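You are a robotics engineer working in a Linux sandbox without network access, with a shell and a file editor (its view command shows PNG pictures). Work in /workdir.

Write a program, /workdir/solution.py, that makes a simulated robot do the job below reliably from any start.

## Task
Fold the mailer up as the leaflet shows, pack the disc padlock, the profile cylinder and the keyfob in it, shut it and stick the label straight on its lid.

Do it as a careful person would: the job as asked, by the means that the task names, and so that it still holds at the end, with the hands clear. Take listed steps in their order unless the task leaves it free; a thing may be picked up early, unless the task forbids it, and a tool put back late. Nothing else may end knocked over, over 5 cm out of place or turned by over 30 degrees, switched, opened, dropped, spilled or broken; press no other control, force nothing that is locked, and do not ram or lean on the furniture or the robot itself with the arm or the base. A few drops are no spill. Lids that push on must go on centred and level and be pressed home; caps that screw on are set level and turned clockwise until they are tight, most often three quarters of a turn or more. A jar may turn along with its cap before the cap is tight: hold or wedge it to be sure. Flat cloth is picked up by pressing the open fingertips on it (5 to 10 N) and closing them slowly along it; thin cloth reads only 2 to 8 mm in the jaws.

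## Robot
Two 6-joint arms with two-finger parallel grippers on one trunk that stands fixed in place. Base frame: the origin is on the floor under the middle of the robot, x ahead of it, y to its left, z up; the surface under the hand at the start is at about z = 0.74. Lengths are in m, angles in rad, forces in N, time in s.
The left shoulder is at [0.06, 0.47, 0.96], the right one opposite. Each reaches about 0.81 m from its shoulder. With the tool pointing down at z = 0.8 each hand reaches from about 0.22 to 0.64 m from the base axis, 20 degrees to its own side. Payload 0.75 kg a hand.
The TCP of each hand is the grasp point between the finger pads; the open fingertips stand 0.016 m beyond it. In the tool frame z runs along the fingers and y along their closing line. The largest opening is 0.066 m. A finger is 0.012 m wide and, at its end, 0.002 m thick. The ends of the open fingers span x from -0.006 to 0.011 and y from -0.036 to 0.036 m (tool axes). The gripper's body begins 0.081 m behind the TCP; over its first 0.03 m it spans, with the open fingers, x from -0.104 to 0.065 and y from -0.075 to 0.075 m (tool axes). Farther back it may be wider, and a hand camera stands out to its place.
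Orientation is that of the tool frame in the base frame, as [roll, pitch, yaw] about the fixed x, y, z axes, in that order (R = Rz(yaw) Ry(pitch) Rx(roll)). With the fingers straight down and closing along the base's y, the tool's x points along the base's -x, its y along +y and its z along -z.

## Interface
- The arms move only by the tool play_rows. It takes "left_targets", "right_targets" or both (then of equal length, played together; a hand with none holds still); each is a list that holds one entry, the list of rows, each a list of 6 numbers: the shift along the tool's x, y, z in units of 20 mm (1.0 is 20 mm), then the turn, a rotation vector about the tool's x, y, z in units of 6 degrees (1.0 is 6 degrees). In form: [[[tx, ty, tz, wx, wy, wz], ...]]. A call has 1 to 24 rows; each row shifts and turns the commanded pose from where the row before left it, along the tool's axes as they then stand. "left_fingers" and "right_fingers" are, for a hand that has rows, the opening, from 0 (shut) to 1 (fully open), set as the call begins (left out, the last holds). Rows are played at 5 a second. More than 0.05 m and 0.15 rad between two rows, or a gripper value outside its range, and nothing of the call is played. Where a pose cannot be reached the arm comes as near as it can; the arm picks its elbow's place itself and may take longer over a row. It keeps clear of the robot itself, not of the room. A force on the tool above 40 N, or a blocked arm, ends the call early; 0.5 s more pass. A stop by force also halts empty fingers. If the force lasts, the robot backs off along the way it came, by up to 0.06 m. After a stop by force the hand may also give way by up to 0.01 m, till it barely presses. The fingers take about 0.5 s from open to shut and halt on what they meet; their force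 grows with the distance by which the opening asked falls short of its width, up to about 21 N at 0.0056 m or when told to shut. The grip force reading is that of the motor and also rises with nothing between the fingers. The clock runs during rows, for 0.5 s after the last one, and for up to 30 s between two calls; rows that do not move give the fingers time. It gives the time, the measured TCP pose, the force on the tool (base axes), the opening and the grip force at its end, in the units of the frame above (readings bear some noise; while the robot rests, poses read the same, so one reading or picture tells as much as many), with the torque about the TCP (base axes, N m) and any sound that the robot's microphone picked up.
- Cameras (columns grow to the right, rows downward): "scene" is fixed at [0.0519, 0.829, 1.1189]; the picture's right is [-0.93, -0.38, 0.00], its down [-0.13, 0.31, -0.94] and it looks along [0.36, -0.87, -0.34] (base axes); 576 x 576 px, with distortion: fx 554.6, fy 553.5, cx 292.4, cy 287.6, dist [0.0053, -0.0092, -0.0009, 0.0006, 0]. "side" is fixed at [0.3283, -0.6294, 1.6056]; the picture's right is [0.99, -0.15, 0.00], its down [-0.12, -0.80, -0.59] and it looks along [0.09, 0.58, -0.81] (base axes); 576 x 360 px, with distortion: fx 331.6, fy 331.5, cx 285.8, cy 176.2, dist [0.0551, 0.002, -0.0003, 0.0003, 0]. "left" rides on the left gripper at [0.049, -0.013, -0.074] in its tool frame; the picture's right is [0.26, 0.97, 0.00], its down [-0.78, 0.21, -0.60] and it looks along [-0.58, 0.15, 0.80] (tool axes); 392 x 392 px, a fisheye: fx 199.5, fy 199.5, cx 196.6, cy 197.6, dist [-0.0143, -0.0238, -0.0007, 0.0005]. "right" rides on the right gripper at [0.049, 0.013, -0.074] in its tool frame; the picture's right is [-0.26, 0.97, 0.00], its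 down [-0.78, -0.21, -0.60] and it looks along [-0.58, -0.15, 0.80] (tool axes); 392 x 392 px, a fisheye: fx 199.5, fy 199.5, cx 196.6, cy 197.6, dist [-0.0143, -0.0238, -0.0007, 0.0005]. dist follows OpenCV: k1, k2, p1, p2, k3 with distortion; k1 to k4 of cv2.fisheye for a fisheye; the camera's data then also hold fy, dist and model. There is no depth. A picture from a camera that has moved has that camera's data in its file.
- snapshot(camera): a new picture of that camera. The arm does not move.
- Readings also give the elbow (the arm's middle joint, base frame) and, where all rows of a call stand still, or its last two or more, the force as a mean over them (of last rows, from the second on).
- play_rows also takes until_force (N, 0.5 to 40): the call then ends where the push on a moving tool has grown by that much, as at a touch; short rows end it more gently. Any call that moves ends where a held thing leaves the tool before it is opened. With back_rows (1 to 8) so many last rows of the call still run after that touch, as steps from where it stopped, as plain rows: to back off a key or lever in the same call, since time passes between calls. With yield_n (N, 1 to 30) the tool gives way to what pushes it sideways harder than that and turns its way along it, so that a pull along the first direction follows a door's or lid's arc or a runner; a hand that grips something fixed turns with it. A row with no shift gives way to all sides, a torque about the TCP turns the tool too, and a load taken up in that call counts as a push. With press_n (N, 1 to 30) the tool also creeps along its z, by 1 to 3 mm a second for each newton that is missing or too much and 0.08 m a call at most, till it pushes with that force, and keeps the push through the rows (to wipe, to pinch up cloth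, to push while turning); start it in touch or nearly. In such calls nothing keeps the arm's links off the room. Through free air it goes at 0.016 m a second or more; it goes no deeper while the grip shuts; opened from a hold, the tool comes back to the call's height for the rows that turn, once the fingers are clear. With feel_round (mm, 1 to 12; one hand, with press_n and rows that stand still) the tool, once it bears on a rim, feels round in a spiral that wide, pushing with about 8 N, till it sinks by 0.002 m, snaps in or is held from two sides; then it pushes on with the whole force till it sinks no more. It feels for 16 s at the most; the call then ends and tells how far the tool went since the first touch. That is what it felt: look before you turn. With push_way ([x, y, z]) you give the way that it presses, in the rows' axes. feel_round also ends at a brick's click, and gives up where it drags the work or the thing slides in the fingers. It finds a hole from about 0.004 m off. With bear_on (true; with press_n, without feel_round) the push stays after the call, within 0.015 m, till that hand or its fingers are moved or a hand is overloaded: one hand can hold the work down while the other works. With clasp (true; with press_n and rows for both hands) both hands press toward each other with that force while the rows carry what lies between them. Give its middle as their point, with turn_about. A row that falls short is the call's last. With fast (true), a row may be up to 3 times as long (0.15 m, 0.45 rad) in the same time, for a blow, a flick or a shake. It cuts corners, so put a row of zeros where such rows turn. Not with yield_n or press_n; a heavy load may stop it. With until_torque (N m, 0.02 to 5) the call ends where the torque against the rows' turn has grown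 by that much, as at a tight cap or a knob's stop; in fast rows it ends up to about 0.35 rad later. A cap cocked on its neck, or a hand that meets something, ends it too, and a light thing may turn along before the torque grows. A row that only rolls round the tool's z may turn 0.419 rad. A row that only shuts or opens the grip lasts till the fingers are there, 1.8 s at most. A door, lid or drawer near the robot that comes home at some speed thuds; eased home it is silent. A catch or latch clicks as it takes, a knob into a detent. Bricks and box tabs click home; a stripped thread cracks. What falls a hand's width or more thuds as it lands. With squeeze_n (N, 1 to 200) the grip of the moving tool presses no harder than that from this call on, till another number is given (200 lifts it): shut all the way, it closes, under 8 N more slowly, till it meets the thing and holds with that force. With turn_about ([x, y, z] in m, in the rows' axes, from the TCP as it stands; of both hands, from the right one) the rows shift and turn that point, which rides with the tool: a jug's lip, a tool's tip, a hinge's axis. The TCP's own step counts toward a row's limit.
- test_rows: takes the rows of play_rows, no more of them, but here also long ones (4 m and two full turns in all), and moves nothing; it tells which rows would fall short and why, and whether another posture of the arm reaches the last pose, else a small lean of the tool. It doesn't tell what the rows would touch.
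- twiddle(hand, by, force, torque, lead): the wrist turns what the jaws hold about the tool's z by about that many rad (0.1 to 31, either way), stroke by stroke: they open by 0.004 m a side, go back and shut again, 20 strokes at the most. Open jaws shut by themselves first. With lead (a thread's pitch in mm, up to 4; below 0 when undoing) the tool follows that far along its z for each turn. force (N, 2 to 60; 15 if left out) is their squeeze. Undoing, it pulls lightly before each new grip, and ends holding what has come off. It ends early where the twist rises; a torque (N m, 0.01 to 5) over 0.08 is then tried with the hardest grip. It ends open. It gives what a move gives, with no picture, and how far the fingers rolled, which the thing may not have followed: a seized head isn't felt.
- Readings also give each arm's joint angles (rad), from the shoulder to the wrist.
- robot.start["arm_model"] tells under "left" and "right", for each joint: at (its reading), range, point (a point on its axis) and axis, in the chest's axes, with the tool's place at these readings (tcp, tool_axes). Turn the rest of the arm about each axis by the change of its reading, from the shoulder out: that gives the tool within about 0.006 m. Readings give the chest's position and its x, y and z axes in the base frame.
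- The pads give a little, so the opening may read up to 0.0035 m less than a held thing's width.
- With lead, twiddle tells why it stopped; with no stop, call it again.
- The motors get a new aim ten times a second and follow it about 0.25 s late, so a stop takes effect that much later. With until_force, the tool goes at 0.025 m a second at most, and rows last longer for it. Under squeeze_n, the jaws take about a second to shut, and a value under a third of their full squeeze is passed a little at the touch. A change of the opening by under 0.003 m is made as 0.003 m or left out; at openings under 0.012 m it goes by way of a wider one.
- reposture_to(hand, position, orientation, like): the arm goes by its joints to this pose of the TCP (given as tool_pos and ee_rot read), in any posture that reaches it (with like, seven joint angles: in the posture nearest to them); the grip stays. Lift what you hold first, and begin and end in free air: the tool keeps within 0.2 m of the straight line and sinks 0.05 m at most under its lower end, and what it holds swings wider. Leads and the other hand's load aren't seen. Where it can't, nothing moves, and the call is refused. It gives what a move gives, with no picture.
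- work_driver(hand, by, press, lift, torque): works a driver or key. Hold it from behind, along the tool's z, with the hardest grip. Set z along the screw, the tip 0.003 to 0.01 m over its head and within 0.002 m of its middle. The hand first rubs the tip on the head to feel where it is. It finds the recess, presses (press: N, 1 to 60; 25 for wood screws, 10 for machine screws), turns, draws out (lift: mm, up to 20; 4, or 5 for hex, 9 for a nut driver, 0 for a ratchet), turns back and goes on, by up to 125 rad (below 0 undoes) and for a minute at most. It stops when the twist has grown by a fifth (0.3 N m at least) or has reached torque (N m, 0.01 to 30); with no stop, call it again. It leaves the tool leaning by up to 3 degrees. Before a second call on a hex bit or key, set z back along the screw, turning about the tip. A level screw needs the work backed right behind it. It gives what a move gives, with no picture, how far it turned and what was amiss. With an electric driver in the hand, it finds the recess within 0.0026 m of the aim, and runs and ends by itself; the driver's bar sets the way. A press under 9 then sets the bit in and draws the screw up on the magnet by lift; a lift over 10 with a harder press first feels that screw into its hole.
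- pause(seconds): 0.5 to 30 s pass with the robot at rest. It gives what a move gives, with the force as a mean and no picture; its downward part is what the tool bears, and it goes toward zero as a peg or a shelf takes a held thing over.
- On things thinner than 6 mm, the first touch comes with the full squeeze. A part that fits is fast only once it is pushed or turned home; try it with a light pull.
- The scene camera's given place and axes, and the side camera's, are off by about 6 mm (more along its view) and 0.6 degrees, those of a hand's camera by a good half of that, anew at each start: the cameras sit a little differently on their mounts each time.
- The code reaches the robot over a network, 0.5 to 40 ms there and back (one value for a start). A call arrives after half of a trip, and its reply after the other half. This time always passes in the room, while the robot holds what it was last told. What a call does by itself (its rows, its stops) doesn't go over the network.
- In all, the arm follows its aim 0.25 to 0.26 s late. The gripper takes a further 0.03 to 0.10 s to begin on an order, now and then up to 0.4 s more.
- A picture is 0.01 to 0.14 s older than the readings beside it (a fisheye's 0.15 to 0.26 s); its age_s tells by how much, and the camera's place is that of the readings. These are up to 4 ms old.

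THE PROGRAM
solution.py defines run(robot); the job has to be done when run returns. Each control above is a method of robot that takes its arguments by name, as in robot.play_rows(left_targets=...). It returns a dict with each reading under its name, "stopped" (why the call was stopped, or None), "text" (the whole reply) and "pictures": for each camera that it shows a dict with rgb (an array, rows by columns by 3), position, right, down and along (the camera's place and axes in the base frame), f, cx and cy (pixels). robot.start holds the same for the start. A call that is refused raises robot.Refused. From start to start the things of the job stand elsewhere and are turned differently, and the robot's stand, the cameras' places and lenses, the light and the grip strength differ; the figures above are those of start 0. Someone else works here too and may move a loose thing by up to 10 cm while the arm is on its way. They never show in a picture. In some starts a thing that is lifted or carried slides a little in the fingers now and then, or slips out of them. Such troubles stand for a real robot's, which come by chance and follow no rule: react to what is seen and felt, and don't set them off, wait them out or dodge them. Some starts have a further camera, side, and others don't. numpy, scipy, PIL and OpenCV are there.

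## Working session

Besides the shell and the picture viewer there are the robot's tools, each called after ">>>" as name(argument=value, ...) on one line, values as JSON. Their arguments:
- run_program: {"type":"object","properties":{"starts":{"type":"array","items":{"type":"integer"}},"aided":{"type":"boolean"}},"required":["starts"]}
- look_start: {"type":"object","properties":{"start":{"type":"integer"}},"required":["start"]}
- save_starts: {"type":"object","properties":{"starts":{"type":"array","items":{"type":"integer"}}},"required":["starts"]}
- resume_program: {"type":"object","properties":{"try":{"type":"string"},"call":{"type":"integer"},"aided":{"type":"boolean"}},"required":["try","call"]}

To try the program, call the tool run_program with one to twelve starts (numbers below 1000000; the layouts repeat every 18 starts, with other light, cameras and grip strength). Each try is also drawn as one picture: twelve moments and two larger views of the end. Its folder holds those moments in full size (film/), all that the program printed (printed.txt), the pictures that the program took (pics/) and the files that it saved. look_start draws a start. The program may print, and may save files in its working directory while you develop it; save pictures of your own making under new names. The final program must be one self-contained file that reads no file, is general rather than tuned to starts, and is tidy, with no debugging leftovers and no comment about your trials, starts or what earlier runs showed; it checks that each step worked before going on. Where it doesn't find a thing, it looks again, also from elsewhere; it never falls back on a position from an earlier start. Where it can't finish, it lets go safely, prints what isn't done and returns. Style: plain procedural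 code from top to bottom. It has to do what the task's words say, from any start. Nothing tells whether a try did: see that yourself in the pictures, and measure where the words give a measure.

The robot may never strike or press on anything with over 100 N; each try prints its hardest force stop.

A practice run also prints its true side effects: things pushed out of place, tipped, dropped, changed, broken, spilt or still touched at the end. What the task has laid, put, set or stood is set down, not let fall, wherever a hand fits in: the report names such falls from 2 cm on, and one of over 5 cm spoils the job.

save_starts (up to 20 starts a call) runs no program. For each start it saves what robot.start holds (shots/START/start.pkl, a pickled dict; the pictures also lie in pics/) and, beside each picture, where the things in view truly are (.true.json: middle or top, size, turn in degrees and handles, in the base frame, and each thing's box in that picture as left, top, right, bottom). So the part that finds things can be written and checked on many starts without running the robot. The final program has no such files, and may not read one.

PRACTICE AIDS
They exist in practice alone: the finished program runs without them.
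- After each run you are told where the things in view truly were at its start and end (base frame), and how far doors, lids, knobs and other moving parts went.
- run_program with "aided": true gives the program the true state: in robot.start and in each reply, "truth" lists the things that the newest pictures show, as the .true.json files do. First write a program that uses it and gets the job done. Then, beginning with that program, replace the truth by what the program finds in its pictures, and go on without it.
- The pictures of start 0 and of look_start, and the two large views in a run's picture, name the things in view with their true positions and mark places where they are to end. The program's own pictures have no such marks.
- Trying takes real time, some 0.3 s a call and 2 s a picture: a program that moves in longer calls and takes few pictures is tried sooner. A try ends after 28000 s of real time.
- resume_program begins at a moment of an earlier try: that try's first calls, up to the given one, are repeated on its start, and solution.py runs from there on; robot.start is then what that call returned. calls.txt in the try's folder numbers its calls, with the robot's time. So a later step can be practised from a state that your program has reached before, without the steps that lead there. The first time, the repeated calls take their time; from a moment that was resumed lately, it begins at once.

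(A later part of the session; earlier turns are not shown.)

>>> run_program(starts=[84,87])

```text
start 84: the program ran to its end; ended at 1475 s after 1003 calls; force stops 0; side effects: none; picture: runs/102_start84/film.png
truly, at the start (base frame, m): mailer middle [0.336, 0.004, 0.741], turned -64.0 degrees; disc padlock middle [0.687, 0.404, 0.749], turned -6.0 degrees; mailer inside top [0.34, 0.005, 0.743], turned -64.0 degrees; profile cylinder middle [0.541, 0.304, 0.748], turned 146.0 degrees; keyfob middle [0.681, 0.215, 0.748], turned 13.0 degrees; label middle [0.5, -0.33, 0.815], turned -95.0 degrees; mailer front wall middle [0.251, -0.038, 0.741], turned to 0.0 degrees (shut 90.0, open 0.0); mailer right front ear middle [0.308, -0.152, 0.741], turned to -0.0 degrees (shut 90.0, open 0.0); mailer right outer wall middle [0.396, -0.119, 0.741], turned to 0.0 degrees (shut 90.0, open 0.0); mailer left front ear middle [0.196, 0.077, 0.741], turned to -0.0 degrees (shut 90.0, open 0.0); mailer back wall middle [0.422, 0.045, 0.741], turned to -0.0 degrees (shut 90.0, open 0.0); mailer left outer wall middle [0.276, 0.127, 0.741], turned to 0.0 degrees (shut 90.0, open 0.0); mailer right wall top middle [0.412, -0.153, 0.741], turned to 0.0 degrees (shut 90.0, open 0.0); mailer right back ear middle [0.476, -0.07, 0.741], turned to 0.0 degrees (shut 90.0, open 0.0); mailer left wall top middle [0.26, 0.16, 0.741], turned to 0.0 degrees (shut 90.0, open 0.0); mailer right inner wall middle [0.428, -0.185, 0.741], turned to 0.0 degrees (shut 90.0, open 0.0)
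truly, at the end (base frame, m): mailer middle [0.395, 0.096, 0.741], turned -86.0 degrees; disc padlock middle [0.397, 0.094, 0.752], turned -86.0 degrees; mailer inside top [0.399, 0.096, 0.743], turned -86.0 degrees; profile cylinder middle [0.397, 0.038, 0.751], turned 4.0 degrees; keyfob middle [0.392, 0.153, 0.751], turned -176.0 degrees; label middle [0.396, 0.075, 0.808], turned -86.0 degrees; mailer left wall top middle [0.387, 0.196, 0.808], turned to 92.5 degrees (shut 90.0, open 0.0); mailer lid middle [0.396, 0.096, 0.806], turned to 91.5 degrees (shut 90.0, open 0.0); mailer left lid wing middle [0.389, 0.185, 0.781], turned to 95.9 degrees (shut 90.0, open 0.0); mailer left inner wall middle [0.388, 0.192, 0.775], turned to 86.9 degrees (shut 90.0, open 0.0); mailer left outer wall middle [0.387, 0.199, 0.775], turned to 89.6 degrees (shut 90.0, open 0.0); mailer left front ear middle [0.353, 0.193, 0.774], turned to 89.5 degrees (shut 90.0, open 0.0); mailer left back ear middle [0.421, 0.199, 0.773], turned to 89.6 degrees (shut 90.0, open 0.0); mailer right wall top middle [0.403, -0.004, 0.808], turned to 93.3 degrees (shut 90.0, open 0.0); mailer back wall middle [0.456, 0.101, 0.775], turned to 90.7 degrees (shut 90.0, open 0.0); mailer front wall middle [0.333, 0.091, 0.775], turned to 89.4 degrees (shut 90.0, open 0.0)
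truly, parts that move: mailer front wall turns from 90 (shut) to 0 (open) degrees: 0 at the start, 0 to 92.2 on the way, 89.4 at the end; mailer right front ear turns from 90 (shut) to 0 (open) degrees: -0 at the start, -14.1 to 165.8 on the way, 89.5 at the end; mailer right outer wall turns from 90 (shut) to 0 (open) degrees: 0 at the start, -6.9 to 90.4 on the way, 89.6 at the end; mailer left front ear turns from 90 (shut) to 0 (open) degrees: -0 at the start, -40.8 to 166.7 on the way, 89.5 at the end; mailer back wall turns from 90 (shut) to 0 (open) degrees: -0 at the start, -0 to 91.1 on the way, 90.7 at the end; mailer left outer wall turns from 90 (shut) to 0 (open) degrees: 0 at the start, -0.1 to 90.5 on the way, 89.6 at the end; mailer right wall top turns from 90 (shut) to 0 (open) degrees: 0 at the start, -0.1 to 98.8 on the way, 93.3 at the end; mailer right back ear turns from 90 (shut) to 0 (open) degrees: 0 at the start, -15.4 to 161.6 on the way, 89.6 at the end
time 1475.4 retries []

start 87: the program ran to its end; ended at 1488 s after 1012 calls; force stops 0; side effects: none; picture: runs/102_start87/film.png
truly, at the start (base frame, m): mailer middle [0.323, 0.012, 0.741], turned -58.0 degrees; disc padlock middle [0.505, 0.297, 0.749], turned 32.0 degrees; mailer inside top [0.326, 0.014, 0.743], turned -58.0 degrees; profile cylinder middle [0.255, 0.37, 0.748], turned -112.0 degrees; keyfob middle [0.628, 0.254, 0.748], turned 68.0 degrees; label middle [0.419, -0.285, 0.815], turned -121.0 degrees; mailer left lid wing middle [0.423, 0.211, 0.741], turned to 0.0 degrees (shut 90.0, open 0.0); mailer right outer wall middle [0.395, -0.105, 0.741], turned to 0.0 degrees (shut 90.0, open 0.0); mailer right front ear middle [0.31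, -0.146, 0.741], turned to -0.0 degrees (shut 90.0, open 0.0); mailer left back ear middle [0.336, 0.17, 0.741], turned to 0.0 degrees (shut 90.0, open 0.0); mailer right wall top middle [0.414, -0.136, 0.741], turned to 0.0 degrees (shut 90.0, open 0.0); mailer front wall middle [0.242, -0.037, 0.741], turned to 0.0 degrees (shut 90.0, open 0.0); mailer right inner wall middle [0.433, -0.167, 0.741], turned to 0.0 degrees (shut 90.0, open 0.0); mailer right back ear middle [0.469, -0.047, 0.741], turned to 0.0 degrees (shut 90.0, open 0.0); mailer back wall middle [0.404, 0.062, 0.741], turned to -0.0 degrees (shut 90.0, open 0.0); mailer lid middle [0.483, 0.111, 0.741], turned to -0.0 degrees (shut 90.0, open 0.0)
truly, at the end (base frame, m): mailer middle [0.398, 0.096, 0.741], turned -91.0 degrees; disc padlock middle [0.399, 0.095, 0.752], turned -84.0 degrees; mailer inside top [0.402, 0.096, 0.743], turned -91.0 degrees; profile cylinder middle [0.4, 0.035, 0.751], turned 0.0 degrees; keyfob middle [0.399, 0.153, 0.751], turned -180.0 degrees; label middle [0.399, 0.075, 0.808], turned -91.0 degrees; mailer left wall top middle [0.4, 0.197, 0.808], turned to 91.5 degrees (shut 90.0, open 0.0); mailer lid middle [0.399, 0.096, 0.806], turned to 91.5 degrees (shut 90.0, open 0.0); mailer left lid wing middle [0.401, 0.186, 0.781], turned to 95.8 degrees (shut 90.0, open 0.0); mailer left inner wall middle [0.4, 0.193, 0.775], turned to 87.9 degrees (shut 90.0, open 0.0); mailer left outer wall middle [0.4, 0.2, 0.775], turned to 89.6 degrees (shut 90.0, open 0.0); mailer left front ear middle [0.365, 0.197, 0.774], turned to 89.5 degrees (shut 90.0, open 0.0); mailer left back ear middle [0.433, 0.196, 0.773], turned to 89.6 degrees (shut 90.0, open 0.0); mailer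 right wall top middle [0.397, -0.004, 0.808], turned to 92.0 degrees (shut 90.0, open 0.0); mailer back wall middle [0.46, 0.096, 0.775], turned to 90.7 degrees (shut 90.0, open 0.0); mailer front wall middle [0.337, 0.097, 0.775], turned to 89.4 degrees (shut 90.0, open 0.0)
truly, parts that move: mailer left lid wing turns from 90 (shut) to 0 (open) degrees: 0 at the start, -26.3 to 161 on the way, 95.8 at the end; mailer right outer wall turns from 90 (shut) to 0 (open) degrees: 0 at the start, -1.5 to 90.4 on the way, 89.6 at the end; mailer right front ear turns from 90 (shut) to 0 (open) degrees: -0 at the start, -20 to 162.3 on the way, 89.5 at the end; mailer left back ear turns from 90 (shut) to 0 (open) degrees: 0 at the start, -15 to 161.3 on the way, 89.6 at the end; mailer right wall top turns from 90 (shut) to 0 (open) degrees: 0 at the start, -0.2 to 98.1 on the way, 92 at the end; mailer front wall turns from 90 (shut) to 0 (open) degrees: 0 at the start, 0 to 92.2 on the way, 89.4 at the end; mailer right inner wall turns from 90 (shut) to 0 (open) degrees: 0 at the start, 0 to 110.8 on the way, 87.4 at the end; mailer right back ear turns from 90 (shut) to 0 (open) degrees: 0 at the start, -15 to 162.8 on the way, 89.6 at the end
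time 1488.2 retries []
```

```bash
cd /workdir/runs; for r in 101_start84 102_start84 101_start87 102_start87; do echo $r; python3 - $r <<'E'
import sys
L=[l.split() for l in open(sys.argv[1]+'/calls.txt')]
o=[];last=-99
for l in L:
    t=float(l[1])
    if l[3]=='pause': o.append('P%d'%t)
    elif l[3]=='snapshot':
        if t-last>14: o.append('%d'%t)
        last=t
print(' '.join(o))
E
done; grep "== step" 102_start84/notes.txt | awk '{printf "%s:%s ", $4,$1}'; echo; grep "== step" 102_start87/notes.txt | awk '{printf "%s:%s ", $4,$1}'; ls 101_start84/film 101_start87/film | tr '\n' ' '
```

```text
101_start84
2 140 188 216 P325 351 389 P425 441 P482 498 P597 616 P654 668 P705 720 780 P861 888 960 P1024 1049 1083 1106 1136 1165 1190 1232 P1272 1289 P1337 1353 1382 1423 1437 1471 1545
102_start84
2 97 146 P259 284 322 P357 374 P415 431 P529 549 P586 601 P638 652 713 P795 821 894 P957 982 1016 1039 1069 1084 1110 1150 P1191 1208 P1256 1272 1301 1345 1359 1392 1467
101_start87
2 82 107 137 179 207 P316 342 378 P429 447 P488 503 P602 621 P660 674 P711 726 787 P869 897 971 P1035 1062 1113 1157 1189 1222 P1262 1279 P1327 1343 1371 1411 1426 1457 1536
102_start87
2 100 123 164 187 P296 322 361 P398 415 P456 472 P570 590 P628 643 P681 695 755 P838 877 951 P1016 1043 1077 1101 1133 1166 P1206 1222 P1270 1286 1315 1358 1373 1405 1480
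0:0 1:37 2:118 3:153 4:292 5:324 6:382 7:439 8:557 9:609 10:660 11:721 12:842 13:902 14:1004 15:1004 16:1039 17:1069 18:1150 19:1217 20:1281 21:1345 
0:0 1:37 2:138 3:190 4:330 5:364 6:424 7:480 8:598 9:651 10:703 11:764 12:898 13:959 14:1065 15:1065 16:1101 17:1133 18:1166 19:1231 20:1295 21:1358 101_start84/film: 00_0s.png 01_51s.png 02_96s.png 03_156s.png 04_247s.png 05_362s.png 06_563s.png 07_735s.png 08_909s.png 09_1120s.png 10_1309s.png 11_1554s.png  101_start87/film: 00_0s.png 01_53s.png 02_97s.png 03_156s.png 04_240s.png 05_352s.png 06_542s.png 07_709s.png 08_875s.png 09_1091s.png 10_1277s.png 11_1544s.png 
```

```bash
cd /workdir/src; cat final.sh; ./final.sh; python3 /tmp/lint.py ../solution.py; wc ../solution.py; head -60 ../solution.py
```

```text
#!/bin/bash
# builds the program without the debugging lines
cd /workdir/src; cat a_geo.py b_model.py c_arm.py d_see.py e_act.py f_fold.py g_items.py h_shut.py i_label.py j_main.py | grep -v '#dbg' > ${1:-../solution.py}
unused globals ['run']
repose unused {None} missing set()
keys ['P', 'arm', 'clicks', 'commanded', 'force', 'items', 'mount', 'now', 'place', 'q', 'robot', 'way', 'x']
long [] blank runs [] 1755
['S = {}  # the robot, its last readings and all that has been measured', '# Its frame lies under the middle of the base, x towards the lid, y to the left. Outlines are in mm on the flat blank.', "# What is estimated: per arm six joint offsets and a shift of its foot, the mailer's x, y and yaw, and its fold angles.", '# The joints are soft, so each command is set ahead of the aim by what friction, weight and a wanted push take up.', '# name: (width across the grip, height, radius of the window it is matched in, least score of a match)', '# Its frame lies in its middle, x along it away from the end that overhangs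 the feeder.']
 1754 10718 80045 ../solution.py
"""Folds the mailer, packs three things in it, shuts it and sticks the label on its lid.

A model of the blank, with a hinge at each crease, is fitted to the hand cameras' pictures. That tells where the mailer
lies, how far each panel is folded and how far the arms' readings are off. All moves are laid out on that model, and
each step is looked at, and done again if need be, before the next. STEPS, at the end, lists them in their order.
"""
import itertools

import cv2
import numpy as np
from scipy.spatial.transform import Rotation

HANDS = ('left', 'right')
SIDE = {'left': 1, 'right': -1}
OTHER = {'left': 'right', 'right': 'left'}
TABLE = 0.74
CARD = 0.003
MM = 0.001
UP = np.array([0.0, 0.0, 1.0])
S = {}  # the robot, its last readings and all that has been measured


# ---------------------------------------------------------------- geometry

def turn(vector):
    return cv2.Rodrigues(np.asarray(vector, float))[0]


def rot(axis, degrees):
    return turn(np.radians(degrees) * np.eye(3)['xyz'.index(axis)])


def rotvec(R):
    return Rotation.from_matrix(R).as_rotvec()


def pose(p, R=np.eye(3)):
    T = np.eye(4)
    T[:3, :3], T[:3, 3] = R, p
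    return T


def inv(T):
    return pose(-T[:3, :3].T @ T[:3, 3], T[:3, :3].T)


def apply(T, points):
    return np.asarray(points) @ T[:3, :3].T + T[:3, 3]


def gap(A, B):
    """Shift and turn from pose A to pose B, in base axes."""
    return np.r_[B[:3, 3] - A[:3, 3], rotvec(B[:3, :3] @ A[:3, :3].T)]


def nudge(T, step):
    step = np.r_[step, np.zeros(6 - len(step))]
    return pose(T[:3, 3] + step[:3], turn(step[3:]) @ T[:3, :3])
```

>>> run_program(starts=[95,96,97,98,99,100,101,102,103,104,105,106], aided=false)

```text
start 95: the program ran to its end; ended at 1442 s after 996 calls; force stops 0; side effects: none; picture: runs/103_start95/film.png
truly, at the start (base frame, m): mailer middle [0.329, 0.079, 0.741], turned -78.0 degrees; disc padlock middle [0.541, 0.305, 0.749], turned 28.0 degrees; mailer inside top [0.333, 0.08, 0.743], turned -78.0 degrees; profile cylinder middle [0.515, 0.435, 0.748], turned -169.0 degrees; keyfob middle [0.647, 0.292, 0.748], turned 92.0 degrees; label middle [0.461, -0.342, 0.815], turned -91.0 degrees; mailer right outer wall middle [0.358, -0.055, 0.741], turned to 0.0 degrees (shut 90.0, open 0.0); mailer right wall top middle [0.366, -0.091, 0.741], turned to 0.0 degrees (shut 90.0, open 0.0); mailer right back ear middle [0.447, -0.026, 0.741], turned to 0.0 degrees (shut 90.0, open 0.0); mailer right front ear middle [0.264, -0.065, 0.741], turned to -0.0 degrees (shut 90.0, open 0.0); mailer right inner wall middle [0.373, -0.126, 0.741], turned to 0.0 degrees (shut 90.0, open 0.0); mailer back wall middle [0.422, 0.099, 0.741], turned to -0.0 degrees (shut 90.0, open 0.0); mailer front wall middle [0.236, 0.059, 0.741], turned to 0.0 degrees (shut 90.0, open 0.0); mailer right lid wing middle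 [0.538, 0.005, 0.741], turned to 0.0 degrees (shut 90.0, open 0.0); mailer lid middle [0.513, 0.119, 0.741], turned to -0.0 degrees (shut 90.0, open 0.0); mailer left wall top middle [0.292, 0.249, 0.741], turned to 0.0 degrees (shut 90.0, open 0.0)
truly, at the end (base frame, m): mailer middle [0.395, 0.074, 0.741], turned -86.0 degrees; disc padlock middle [0.395, 0.068, 0.752], turned -86.0 degrees; mailer inside top [0.399, 0.074, 0.743], turned -86.0 degrees; profile cylinder middle [0.398, 0.011, 0.751], turned 4.0 degrees; keyfob middle [0.392, 0.128, 0.751], turned 3.0 degrees; label middle [0.393, 0.053, 0.808], turned -85.0 degrees; mailer left wall top middle [0.387, 0.174, 0.808], turned to 91.6 degrees (shut 90.0, open 0.0); mailer lid middle [0.395, 0.074, 0.806], turned to 91.5 degrees (shut 90.0, open 0.0); mailer left lid wing middle [0.389, 0.163, 0.781], turned to 95.2 degrees (shut 90.0, open 0.0); mailer left inner wall middle [0.387, 0.17, 0.775], turned to 87.8 degrees (shut 90.0, open 0.0); mailer left outer wall middle [0.387, 0.177, 0.775], turned to 89.6 degrees (shut 90.0, open 0.0); mailer left front ear middle [0.353, 0.171, 0.774], turned to 89.5 degrees (shut 90.0, open 0.0); mailer left back ear middle [0.42, 0.176, 0.773], turned to 89.6 degrees (shut 90.0, open 0.0); mailer right wall top middle [0.402, -0.026, 0.808], turned to 93.1 degrees (shut 90.0, open 0.0); mailer back wall middle [0.455, 0.078, 0.775], turned to 90.7 degrees (shut 90.0, open 0.0); mailer front wall middle [0.333, 0.069, 0.775], turned to 89.4 degrees (shut 90.0, open 0.0)
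truly, parts that move: mailer right outer wall turns from 90 (shut) to 0 (open) degrees: 0 at the start, -3.2 to 90.4 on the way, 89.6 at the end; mailer right wall top turns from 90 (shut) to 0 (open) degrees: 0 at the start, -0.3 to 98.3 on the way, 93.1 at the end; mailer right back ear turns from 90 (shut) to 0 (open) degrees: 0 at the start, -18.5 to 161.6 on the way, 89.6 at the end; mailer right front ear turns from 90 (shut) to 0 (open) degrees: -0 at the start, -18.3 to 162.4 on the way, 89.5 at the end; mailer right inner wall turns from 90 (shut) to 0 (open) degrees: 0 at the start, 0 to 110.6 on the way, 86.3 at the end; mailer back wall turns from 90 (shut) to 0 (open) degrees: -0 at the start, -0 to 91.1 on the way, 90.7 at the end; mailer front wall turns from 90 (shut) to 0 (open) degrees: 0 at the start, 0 to 92.2 on the way, 89.4 at the end; mailer right lid wing turns from 90 (shut) to 0 (open) degrees: 0 at the start, 0 to 159.7 on the way, 95.1 at the end

start 96: the program ran to its end; ended at 1457 s after 1008 calls; force stops 0; side effects: none; picture: runs/103_start96/film.png
truly, at the start (base frame, m): mailer middle [0.272, -0.008, 0.741], turned -106.0 degrees; disc padlock middle [0.369, 0.318, 0.749], turned -1.0 degrees; mailer inside top [0.276, -0.009, 0.743], turned -106.0 degrees; profile cylinder middle [0.604, 0.251, 0.748], turned -83.0 degrees; keyfob middle [0.487, 0.142, 0.748], turned -140.0 degrees; label middle [0.529, -0.336, 0.815], turned -102.0 degrees; mailer left inner wall middle [0.331, 0.193, 0.741], turned to 0.0 degrees (shut 90.0, open 0.0); mailer left wall top middle [0.321, 0.159, 0.741], turned to 0.0 degrees (shut 90.0, open 0.0); mailer right outer wall middle [0.233, -0.14, 0.741], turned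 to 0.0 degrees (shut 90.0, open 0.0); mailer right back ear middle [0.326, -0.157, 0.741], turned to 0.0 degrees (shut 90.0, open 0.0); mailer right wall top middle [0.223, -0.175, 0.741], turned to 0.0 degrees (shut 90.0, open 0.0); mailer left outer wall middle [0.31, 0.123, 0.741], turned to 0.0 degrees (shut 90.0, open 0.0); mailer left back ear middle [0.398, 0.088, 0.741], turned to 0.0 degrees (shut 90.0, open 0.0); mailer back wall middle [0.363, -0.035, 0.741], turned to -0.0 degrees (shut 90.0, open 0.0); mailer right front ear middle [0.146, -0.104, 0.741], turned to -0.0 degrees (shut 90.0, open 0.0); mailer right inner wall middle [0.213, -0.21, 0.741], turned to 0.0 degrees (shut 90.0, open 0.0)
truly, at the end (base frame, m): mailer middle [0.404, 0.09, 0.741], turned -85.0 degrees; disc padlock middle [0.405, 0.087, 0.752], turned -84.0 degrees; mailer inside top [0.408, 0.09, 0.743], turned -85.0 degrees; profile cylinder middle [0.409, 0.029, 0.751], turned -176.0 degrees; keyfob middle [0.397, 0.145, 0.751], turned 3.0 degrees; label middle [0.406, 0.067, 0.808], turned -86.0 degrees; mailer left wall top middle [0.395, 0.19, 0.808], turned to 91.4 degrees (shut 90.0, open 0.0); mailer lid middle [0.404, 0.09, 0.806], turned to 91.5 degrees (shut 90.0, open 0.0); mailer left lid wing middle [0.397, 0.179, 0.781], turned to 95.6 degrees (shut 90.0, open 0.0); mailer left inner wall middle [0.396, 0.186, 0.775], turned to 88.0 degrees (shut 90.0, open 0.0); mailer left outer wall middle [0.395, 0.193, 0.775], turned to 89.6 degrees (shut 90.0, open 0.0); mailer left front ear middle [0.361, 0.187, 0.774], turned to 89.5 degrees (shut 90.0, open 0.0); mailer left back ear middle [0.429, 0.192, 0.773], turned to 89.6 degrees (shut 90.0, open 0.0); mailer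 right wall top middle [0.412, -0.01, 0.808], turned to 90.9 degrees (shut 90.0, open 0.0); mailer back wall middle [0.464, 0.095, 0.775], turned to 90.7 degrees (shut 90.0, open 0.0); mailer front wall middle [0.342, 0.085, 0.775], turned to 89.4 degrees (shut 90.0, open 0.0)
truly, parts that move: mailer left inner wall turns from 90 (shut) to 0 (open) degrees: 0 at the start, 0 to 110.7 on the way, 88 at the end; mailer left wall top turns from 90 (shut) to 0 (open) degrees: 0 at the start, 0 to 98.8 on the way, 91.4 at the end; mailer right outer wall turns from 90 (shut) to 0 (open) degrees: 0 at the start, -3.3 to 90.4 on the way, 89.6 at the end; mailer right back ear turns from 90 (shut) to 0 (open) degrees: 0 at the start, -18 to 163.6 on the way, 89.6 at the end; mailer right wall top turns from 90 (shut) to 0 (open) degrees: 0 at the start, -0.3 to 98.9 on the way, 90.9 at the end; mailer left outer wall turns from 90 (shut) to 0 (open) degrees: 0 at the start, -0.1 to 90.4 on the way, 89.6 at the end; mailer left back ear turns from 90 (shut) to 0 (open) degrees: 0 at the start, -18 to 161.4 on the way, 89.6 at the end; mailer back wall turns from 90 (shut) to 0 (open) degrees: -0 at the start, -0 to 91.1 on the way, 90.7 at the end

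start 97: the program ran to its end; ended at 1487 s after 1014 calls; force stops 0; side effects: none; picture: runs/103_start97/film.png
truly, at the start (base frame, m): mailer middle [0.292, -0.007, 0.741], turned -54.0 degrees; disc padlock middle [0.281, 0.343, 0.749], turned 102.0 degrees; mailer inside top [0.296, -0.005, 0.743], turned -54.0 degrees; profile cylinder middle [0.417, 0.289, 0.748], turned 34.0 degrees; keyfob middle [0.591, 0.244, 0.748], turned 98.0 degrees; label middle [0.43, -0.369, 0.815], turned -93.0 degrees; mailer front wall middle [0.216, -0.063, 0.741], turned to 0.0 degrees (shut 90.0, open 0.0); mailer left lid wing middle [0.376, 0.199, 0.741], turned to 0.0 degrees (shut 90.0, open 0.0); mailer right front ear middle [0.292, -0.165, 0.741], turned to -0.0 degrees (shut 90.0, open 0.0); mailer right outer wall middle [0.373, -0.118, 0.741], turned to 0.0 degrees (shut 90.0, open 0.0); mailer left back ear middle [0.293, 0.151, 0.741], turned to 0.0 degrees (shut 90.0, open 0.0); mailer right wall top middle [0.395, -0.147, 0.741], turned to 0.0 degrees (shut 90.0, open 0.0); mailer back wall middle [0.369, 0.049, 0.741], turned to -0.0 degrees (shut 90.0, open 0.0); mailer right back ear middle [0.443, -0.055, 0.741], turned to 0.0 degrees (shut 90.0, open 0.0); mailer lid middle [0.444, 0.104, 0.741], turned to -0.0 degrees (shut 90.0, open 0.0); mailer right inner wall middle [0.416, -0.177, 0.741], turned to 0.0 degrees (shut 90.0, open 0.0)
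truly, at the end (base frame, m): mailer middle [0.399, 0.09, 0.741], turned -85.0 degrees; disc padlock middle [0.401, 0.089, 0.752], turned -85.0 degrees; mailer inside top [0.403, 0.091, 0.743], turned -85.0 degrees; profile cylinder middle [0.404, 0.033, 0.751], turned -174.0 degrees; keyfob middle [0.393, 0.147, 0.751], turned 4.0 degrees; label middle [0.402, 0.07, 0.808], turned -84.0 degrees; mailer left wall top middle [0.389, 0.19, 0.808], turned to 91.7 degrees (shut 90.0, open 0.0); mailer lid middle [0.399, 0.09, 0.806], turned to 91.5 degrees (shut 90.0, open 0.0); mailer left lid wing middle [0.391, 0.179, 0.781], turned to 96.6 degrees (shut 90.0, open 0.0); mailer left inner wall middle [0.389, 0.186, 0.775], turned to 87.6 degrees (shut 90.0, open 0.0); mailer left outer wall middle [0.389, 0.193, 0.775], turned to 89.6 degrees (shut 90.0, open 0.0); mailer left front ear middle [0.355, 0.187, 0.774], turned to 89.5 degrees (shut 90.0, open 0.0); mailer left back ear middle [0.422, 0.193, 0.773], turned to 89.6 degrees (shut 90.0, open 0.0); mailer right wall top middle [0.408, -0.01, 0.808], turned to 92.6 degrees (shut 90.0, open 0.0); mailer back wall middle [0.459, 0.096, 0.775], turned to 90.7 degrees (shut 90.0, open 0.0); mailer front wall middle [0.337, 0.084, 0.775], turned to 89.4 degrees (shut 90.0, open 0.0)
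truly, parts that move: mailer front wall turns from 90 (shut) to 0 (open) degrees: 0 at the start, 0 to 92.1 on the way, 89.4 at the end; mailer left lid wing turns from 90 (shut) to 0 (open) degrees: 0 at the start, -26.3 to 162.2 on the way, 96.6 at the end; mailer right front ear turns from 90 (shut) to 0 (open) degrees: -0 at the start, -14.9 to 164.6 on the way, 89.5 at the end; mailer right outer wall turns from 90 (shut) to 0 (open) degrees: 0 at the start, -2.7 to 90.4 on the way, 89.6 at the end; mailer left back ear turns from 90 (shut) to 0 (open) degrees: 0 at the start, -8 to 163.1 on the way, 89.6 at the end; mailer right wall top turns from 90 (shut) to 0 (open) degrees: 0 at the start, -0.3 to 98 on the way, 92.6 at the end; mailer back wall turns from 90 (shut) to 0 (open) degrees: -0 at the start, -0 to 91.1 on the way, 90.7 at the end; mailer right back ear turns from 90 (shut) to 0 (open) degrees: 0 at the start, -19 to 161.9 on the way, 89.6 at the end

start 98: the program ran to its end; ended at 1632 s after 1126 calls; force stops 1, the hardest at 40 N; side effects: none; picture: runs/103_start98/film.png
truly, at the start (base frame, m): mailer middle [0.304, -0.038, 0.741], turned -94.0 degrees; disc padlock middle [0.332, 0.377, 0.749], turned 69.0 degrees; mailer inside top [0.308, -0.039, 0.743], turned -94.0 degrees; profile cylinder middle [0.631, 0.297, 0.748], turned -52.0 degrees; keyfob middle [0.565, 0.172, 0.748], turned 8.0 degrees; label middle [0.455, -0.367, 0.815], turned -82.0 degrees; mailer back wall middle [0.399, -0.044, 0.741], turned to -0.0 degrees (shut 90.0, open 0.0); mailer right back ear middle [0.389, -0.172, 0.741], turned to 0.0 degrees (shut 90.0, open 0.0); mailer right outer wall middle [0.295, -0.175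, 0.741], turned to 0.0 degrees (shut 90.0, open 0.0); mailer front wall middle [0.209, -0.032, 0.741], turned to 0.0 degrees (shut 90.0, open 0.0); mailer lid middle [0.492, -0.05, 0.741], turned to -0.0 degrees (shut 90.0, open 0.0); mailer right wall top middle [0.293, -0.212, 0.741], turned to 0.0 degrees (shut 90.0, open 0.0); mailer left back ear middle [0.406, 0.083, 0.741], turned to 0.0 degrees (shut 90.0, open 0.0); mailer left outer wall middle [0.313, 0.098, 0.741], turned to 0.0 degrees (shut 90.0, open 0.0); mailer right front ear middle [0.202, -0.159, 0.741], turned to -0.0 degrees (shut 90.0, open 0.0); mailer right lid wing middle [0.485, -0.167, 0.741], turned to 0.0 degrees (shut 90.0, open 0.0)
truly, at the end (base frame, m): mailer middle [0.401, 0.074, 0.741], turned -88.0 degrees; disc padlock middle [0.404, 0.069, 0.752], turned -88.0 degrees; mailer inside top [0.405, 0.074, 0.743], turned -88.0 degrees; profile cylinder middle [0.405, 0.013, 0.751], turned -178.0 degrees; keyfob middle [0.399, 0.127, 0.751], turned -178.0 degrees; label middle [0.401, 0.053, 0.808], turned -89.0 degrees; mailer left wall top middle [0.398, 0.174, 0.809], turned to 88.7 degrees (shut 90.0, open 0.0); mailer lid middle [0.402, 0.074, 0.806], turned to 91.5 degrees (shut 90.0, open 0.0); mailer left lid wing middle [0.399, 0.163, 0.781], turned to 97.2 degrees (shut 90.0, open 0.0); mailer left inner wall middle [0.398, 0.17, 0.776], turned to 90.7 degrees (shut 90.0, open 0.0); mailer left outer wall middle [0.398, 0.177, 0.775], turned to 89.6 degrees (shut 90.0, open 0.0); mailer left back ear middle [0.432, 0.175, 0.773], turned to 89.6 degrees (shut 90.0, open 0.0); mailer left front ear middle [0.364, 0.173, 0.774], turned to 89.5 degrees (shut 90.0, open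 0.0); mailer right wall top middle [0.405, -0.026, 0.808], turned to 93.7 degrees (shut 90.0, open 0.0); mailer back wall middle [0.463, 0.076, 0.775], turned to 90.7 degrees (shut 90.0, open 0.0); mailer front wall middle [0.34, 0.072, 0.775], turned to 89.4 degrees (shut 90.0, open 0.0)
truly, parts that move: mailer back wall turns from 90 (shut) to 0 (open) degrees: -0 at the start, -0 to 91.2 on the way, 90.7 at the end; mailer right back ear turns from 90 (shut) to 0 (open) degrees: 0 at the start, -14.9 to 163 on the way, 89.6 at the end; mailer right outer wall turns from 90 (shut) to 0 (open) degrees: 0 at the start, -1.8 to 90.4 on the way, 89.6 at the end; mailer front wall turns from 90 (shut) to 0 (open) degrees: 0 at the start, 0 to 92 on the way, 89.4 at the end; mailer lid turns from 90 (shut) to 0 (open) degrees: -0 at the start, -10.7 to 91.5 on the way, 91.5 at the end; mailer right wall top turns from 90 (shut) to 0 (open) degrees: 0 at the start, -0.3 to 99.1 on the way, 93.7 at the end; mailer left back ear turns from 90 (shut) to 0 (open) degrees: 0 at the start, -1.3 to 163 on the way, 89.6 at the end; mailer left outer wall turns from 90 (shut) to 0 (open) degrees: 0 at the start, -0.1 to 90.4 on the way, 89.6 at the end

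start 99: the program ran to its end; ended at 1496 s after 1039 calls; force stops 0; side effects: none; picture: runs/103_start99/film.png
truly, at the start (base frame, m): mailer middle [0.303, 0.05, 0.741], turned -79.0 degrees; disc padlock middle [0.36, 0.398, 0.749], turned 43.0 degrees; mailer inside top [0.307, 0.05, 0.743], turned -79.0 degrees; profile cylinder middle [0.461, 0.341, 0.748], turned 2.0 degrees; keyfob middle [0.56, 0.303, 0.748], turned -168.0 degrees; label middle [0.467, -0.316, 0.815], turned -57.0 degrees; mailer right outer wall middle [0.329, -0.085, 0.741], turned to 0.0 degrees (shut 90.0, open 0.0); mailer right front ear middle [0.235, -0.093, 0.741], turned to -0.0 degrees (shut 90.0, open 0.0); mailer right wall top middle [0.336, -0.121, 0.741], turned to 0.0 degrees (shut 90.0, open 0.0); mailer front wall middle [0.21, 0.032, 0.741], turned to 0.0 degrees (shut 90.0, open 0.0); mailer left lid wing middle [0.467, 0.2, 0.741], turned to 0.0 degrees (shut 90.0, open 0.0); mailer right inner wall middle [0.343, -0.157, 0.741], turned to 0.0 degrees (shut 90.0, open 0.0); mailer right back ear middle [0.419, -0.058, 0.741], turned to 0.0 degrees (shut 90.0, open 0.0); mailer left back ear middle [0.371, 0.192, 0.741], turned to 0.0 degrees (shut 90.0, open 0.0); mailer back wall middle [0.397, 0.067, 0.741], turned to -0.0 degrees (shut 90.0, open 0.0); mailer left inner wall middle [0.264, 0.256, 0.741], turned to 0.0 degrees (shut 90.0, open 0.0)
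truly, at the end (base frame, m): mailer middle [0.396, 0.078, 0.741], turned -85.0 degrees; mailer inside top [0.4, 0.079, 0.743], turned -85.0 degrees; profile cylinder middle [0.4, 0.017, 0.751], turned -174.0 degrees; keyfob middle [0.391, 0.132, 0.751], turned 4.0 degrees; label middle [0.395, 0.056, 0.808], turned -86.0 degrees; mailer left wall top middle [0.388, 0.178, 0.808], turned to 91.1 degrees (shut 90.0, open 0.0); mailer lid middle [0.396, 0.078, 0.806], turned to 91.5 degrees (shut 90.0, open 0.0); mailer left lid wing middle [0.39, 0.168, 0.781], turned to 94.3 degrees (shut 90.0, open 0.0); mailer left inner wall middle [0.388, 0.174, 0.775], turned to 88.3 degrees (shut 90.0, open 0.0); mailer left outer wall middle [0.388, 0.181, 0.775], turned to 89.6 degrees (shut 90.0, open 0.0); mailer left front ear middle [0.354, 0.175, 0.774], turned to 89.5 degrees (shut 90.0, open 0.0); mailer left back ear middle [0.421, 0.181, 0.773], turned to 89.6 degrees (shut 90.0, open 0.0); mailer right wall top middle [0.404, -0.022, 0.808], turned to 91.2 degrees (shut 90.0, open 0.0); mailer back wall middle [0.457, 0.083, 0.775], turned to 90.7 degrees (shut 90.0, open 0.0); mailer front wall middle [0.334, 0.073, 0.775], turned to 89.4 degrees (shut 90.0, open 0.0); mailer tuck flap middle [0.337, 0.074, 0.774], turned to 88.1 degrees (shut 90.0, open 0.0)
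truly, parts that move: mailer right outer wall turns from 90 (shut) to 0 (open) degrees: 0 at the start, -5 to 90.4 on the way, 89.6 at the end; mailer right front ear turns from 90 (shut) to 0 (open) degrees: -0 at the start, -15.2 to 161.9 on the way, 89.5 at the end; mailer right wall top turns from 90 (shut) to 0 (open) degrees: 0 at the start, -0.2 to 98.4 on the way, 91.2 at the end; mailer front wall turns from 90 (shut) to 0 (open) degrees: 0 at the start, 0 to 92.2 on the way, 89.4 at the end; mailer left lid wing turns from 90 (shut) to 0 (open) degrees: 0 at the start, -26.1 to 160.2 on the way, 94.3 at the end; mailer right inner wall turns from 90 (shut) to 0 (open) degrees: 0 at the start, 0 to 110.7 on the way, 88.2 at the end; mailer right back ear turns from 90 (shut) to 0 (open) degrees: 0 at the start, -17.9 to 163.6 on the way, 89.6 at the end; mailer left back ear turns from 90 (shut) to 0 (open) degrees: 0 at the start, -7 to 162.8 on the way, 89.6 at the end

start 100: the program ran to its end; ended at 1415 s after 966 calls; force stops 0; side effects: none; picture: runs/103_start100/film.png
truly, at the start (base frame, m): mailer middle [0.297, 0.062, 0.741], turned -124.0 degrees; disc padlock middle [0.463, 0.391, 0.749], turned -151.0 degrees; mailer inside top [0.301, 0.059, 0.743], turned -124.0 degrees; profile cylinder middle [0.631, 0.398, 0.748], turned 115.0 degrees; keyfob middle [0.504, 0.298, 0.748], turned -157.0 degrees; label middle [0.473, -0.328, 0.815], turned -83.0 degrees; mailer right outer wall middle [0.22, -0.052, 0.741], turned to 0.0 degrees (shut 90.0, open 0.0); mailer back wall middle [0.376, 0.008, 0.741], turned to -0.0 degrees (shut 90.0, open 0.0); mailer right back ear middle [0.303, -0.096, 0.741],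 turned to 0.0 degrees (shut 90.0, open 0.0); mailer right wall top middle [0.2, -0.082, 0.741], turned to 0.0 degrees (shut 90.0, open 0.0); mailer front wall middle [0.219, 0.115, 0.741], turned to 0.0 degrees (shut 90.0, open 0.0); mailer right front ear middle [0.148, 0.009, 0.741], turned to -0.0 degrees (shut 90.0, open 0.0); mailer right inner wall middle [0.179, -0.112, 0.741], turned to 0.0 degrees (shut 90.0, open 0.0); mailer lid middle [0.453, -0.044, 0.741], turned to -0.0 degrees (shut 90.0, open 0.0); mailer right lid wing middle [0.388, -0.141, 0.741], turned to 0.0 degrees (shut 90.0, open 0.0); mailer left outer wall middle [0.374, 0.175, 0.741], turned to 0.0 degrees (shut 90.0, open 0.0)
truly, at the end (base frame, m): mailer middle [0.394, 0.089, 0.741], turned -87.0 degrees; disc padlock middle [0.395, 0.089, 0.752], turned 97.0 degrees; mailer inside top [0.398, 0.089, 0.743], turned -87.0 degrees; profile cylinder middle [0.398, 0.032, 0.751], turned 4.0 degrees; keyfob middle [0.392, 0.149, 0.751], turned 2.0 degrees; label middle [0.394, 0.07, 0.808], turned -87.0 degrees; mailer left wall top middle [0.389, 0.189, 0.808], turned to 90.5 degrees (shut 90.0, open 0.0); mailer lid middle [0.395, 0.089, 0.806], turned to 91.3 degrees (shut 90.0, open 0.0); mailer left lid wing middle [0.39, 0.178, 0.781], turned to 95.7 degrees (shut 90.0, open 0.0); mailer left inner wall middle [0.389, 0.185, 0.775], turned to 88.9 degrees (shut 90.0, open 0.0); mailer left outer wall middle [0.388, 0.192, 0.775], turned to 89.6 degrees (shut 90.0, open 0.0); mailer left front ear middle [0.354, 0.187, 0.774], turned to 89.5 degrees (shut 90.0, open 0.0); mailer left back ear middle [0.422, 0.19, 0.773], turned to 89.6 degrees (shut 90.0, open 0.0); mailer right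 wall top middle [0.4, -0.011, 0.808], turned to 91.0 degrees (shut 90.0, open 0.0); mailer back wall middle [0.455, 0.092, 0.775], turned to 90.9 degrees (shut 90.0, open 0.0); mailer front wall middle [0.332, 0.085, 0.775], turned to 89.4 degrees (shut 90.0, open 0.0)
truly, parts that move: mailer right outer wall turns from 90 (shut) to 0 (open) degrees: 0 at the start, -5.7 to 90.4 on the way, 89.6 at the end; mailer back wall turns from 90 (shut) to 0 (open) degrees: -0 at the start, -0 to 91.1 on the way, 90.9 at the end; mailer right back ear turns from 90 (shut) to 0 (open) degrees: 0 at the start, -16.9 to 163.2 on the way, 89.6 at the end; mailer right wall top turns from 90 (shut) to 0 (open) degrees: 0 at the start, -0.1 to 98.2 on the way, 91 at the end; mailer front wall turns from 90 (shut) to 0 (open) degrees: 0 at the start, 0 to 92.2 on the way, 89.4 at the end; mailer right front ear turns from 90 (shut) to 0 (open) degrees: -0 at the start, -13.8 to 165.3 on the way, 89.5 at the end; mailer right inner wall turns from 90 (shut) to 0 (open) degrees: 0 at the start, 0 to 110.3 on the way, 88.3 at the end; mailer lid turns from 90 (shut) to 0 (open) degrees: -0 at the start, -11 to 91.4 on the way, 91.3 at the end

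start 101: the program ran to its end; ended at 1596 s after 1086 calls; force stops 0; side effects: none; picture: runs/103_start101/film.png
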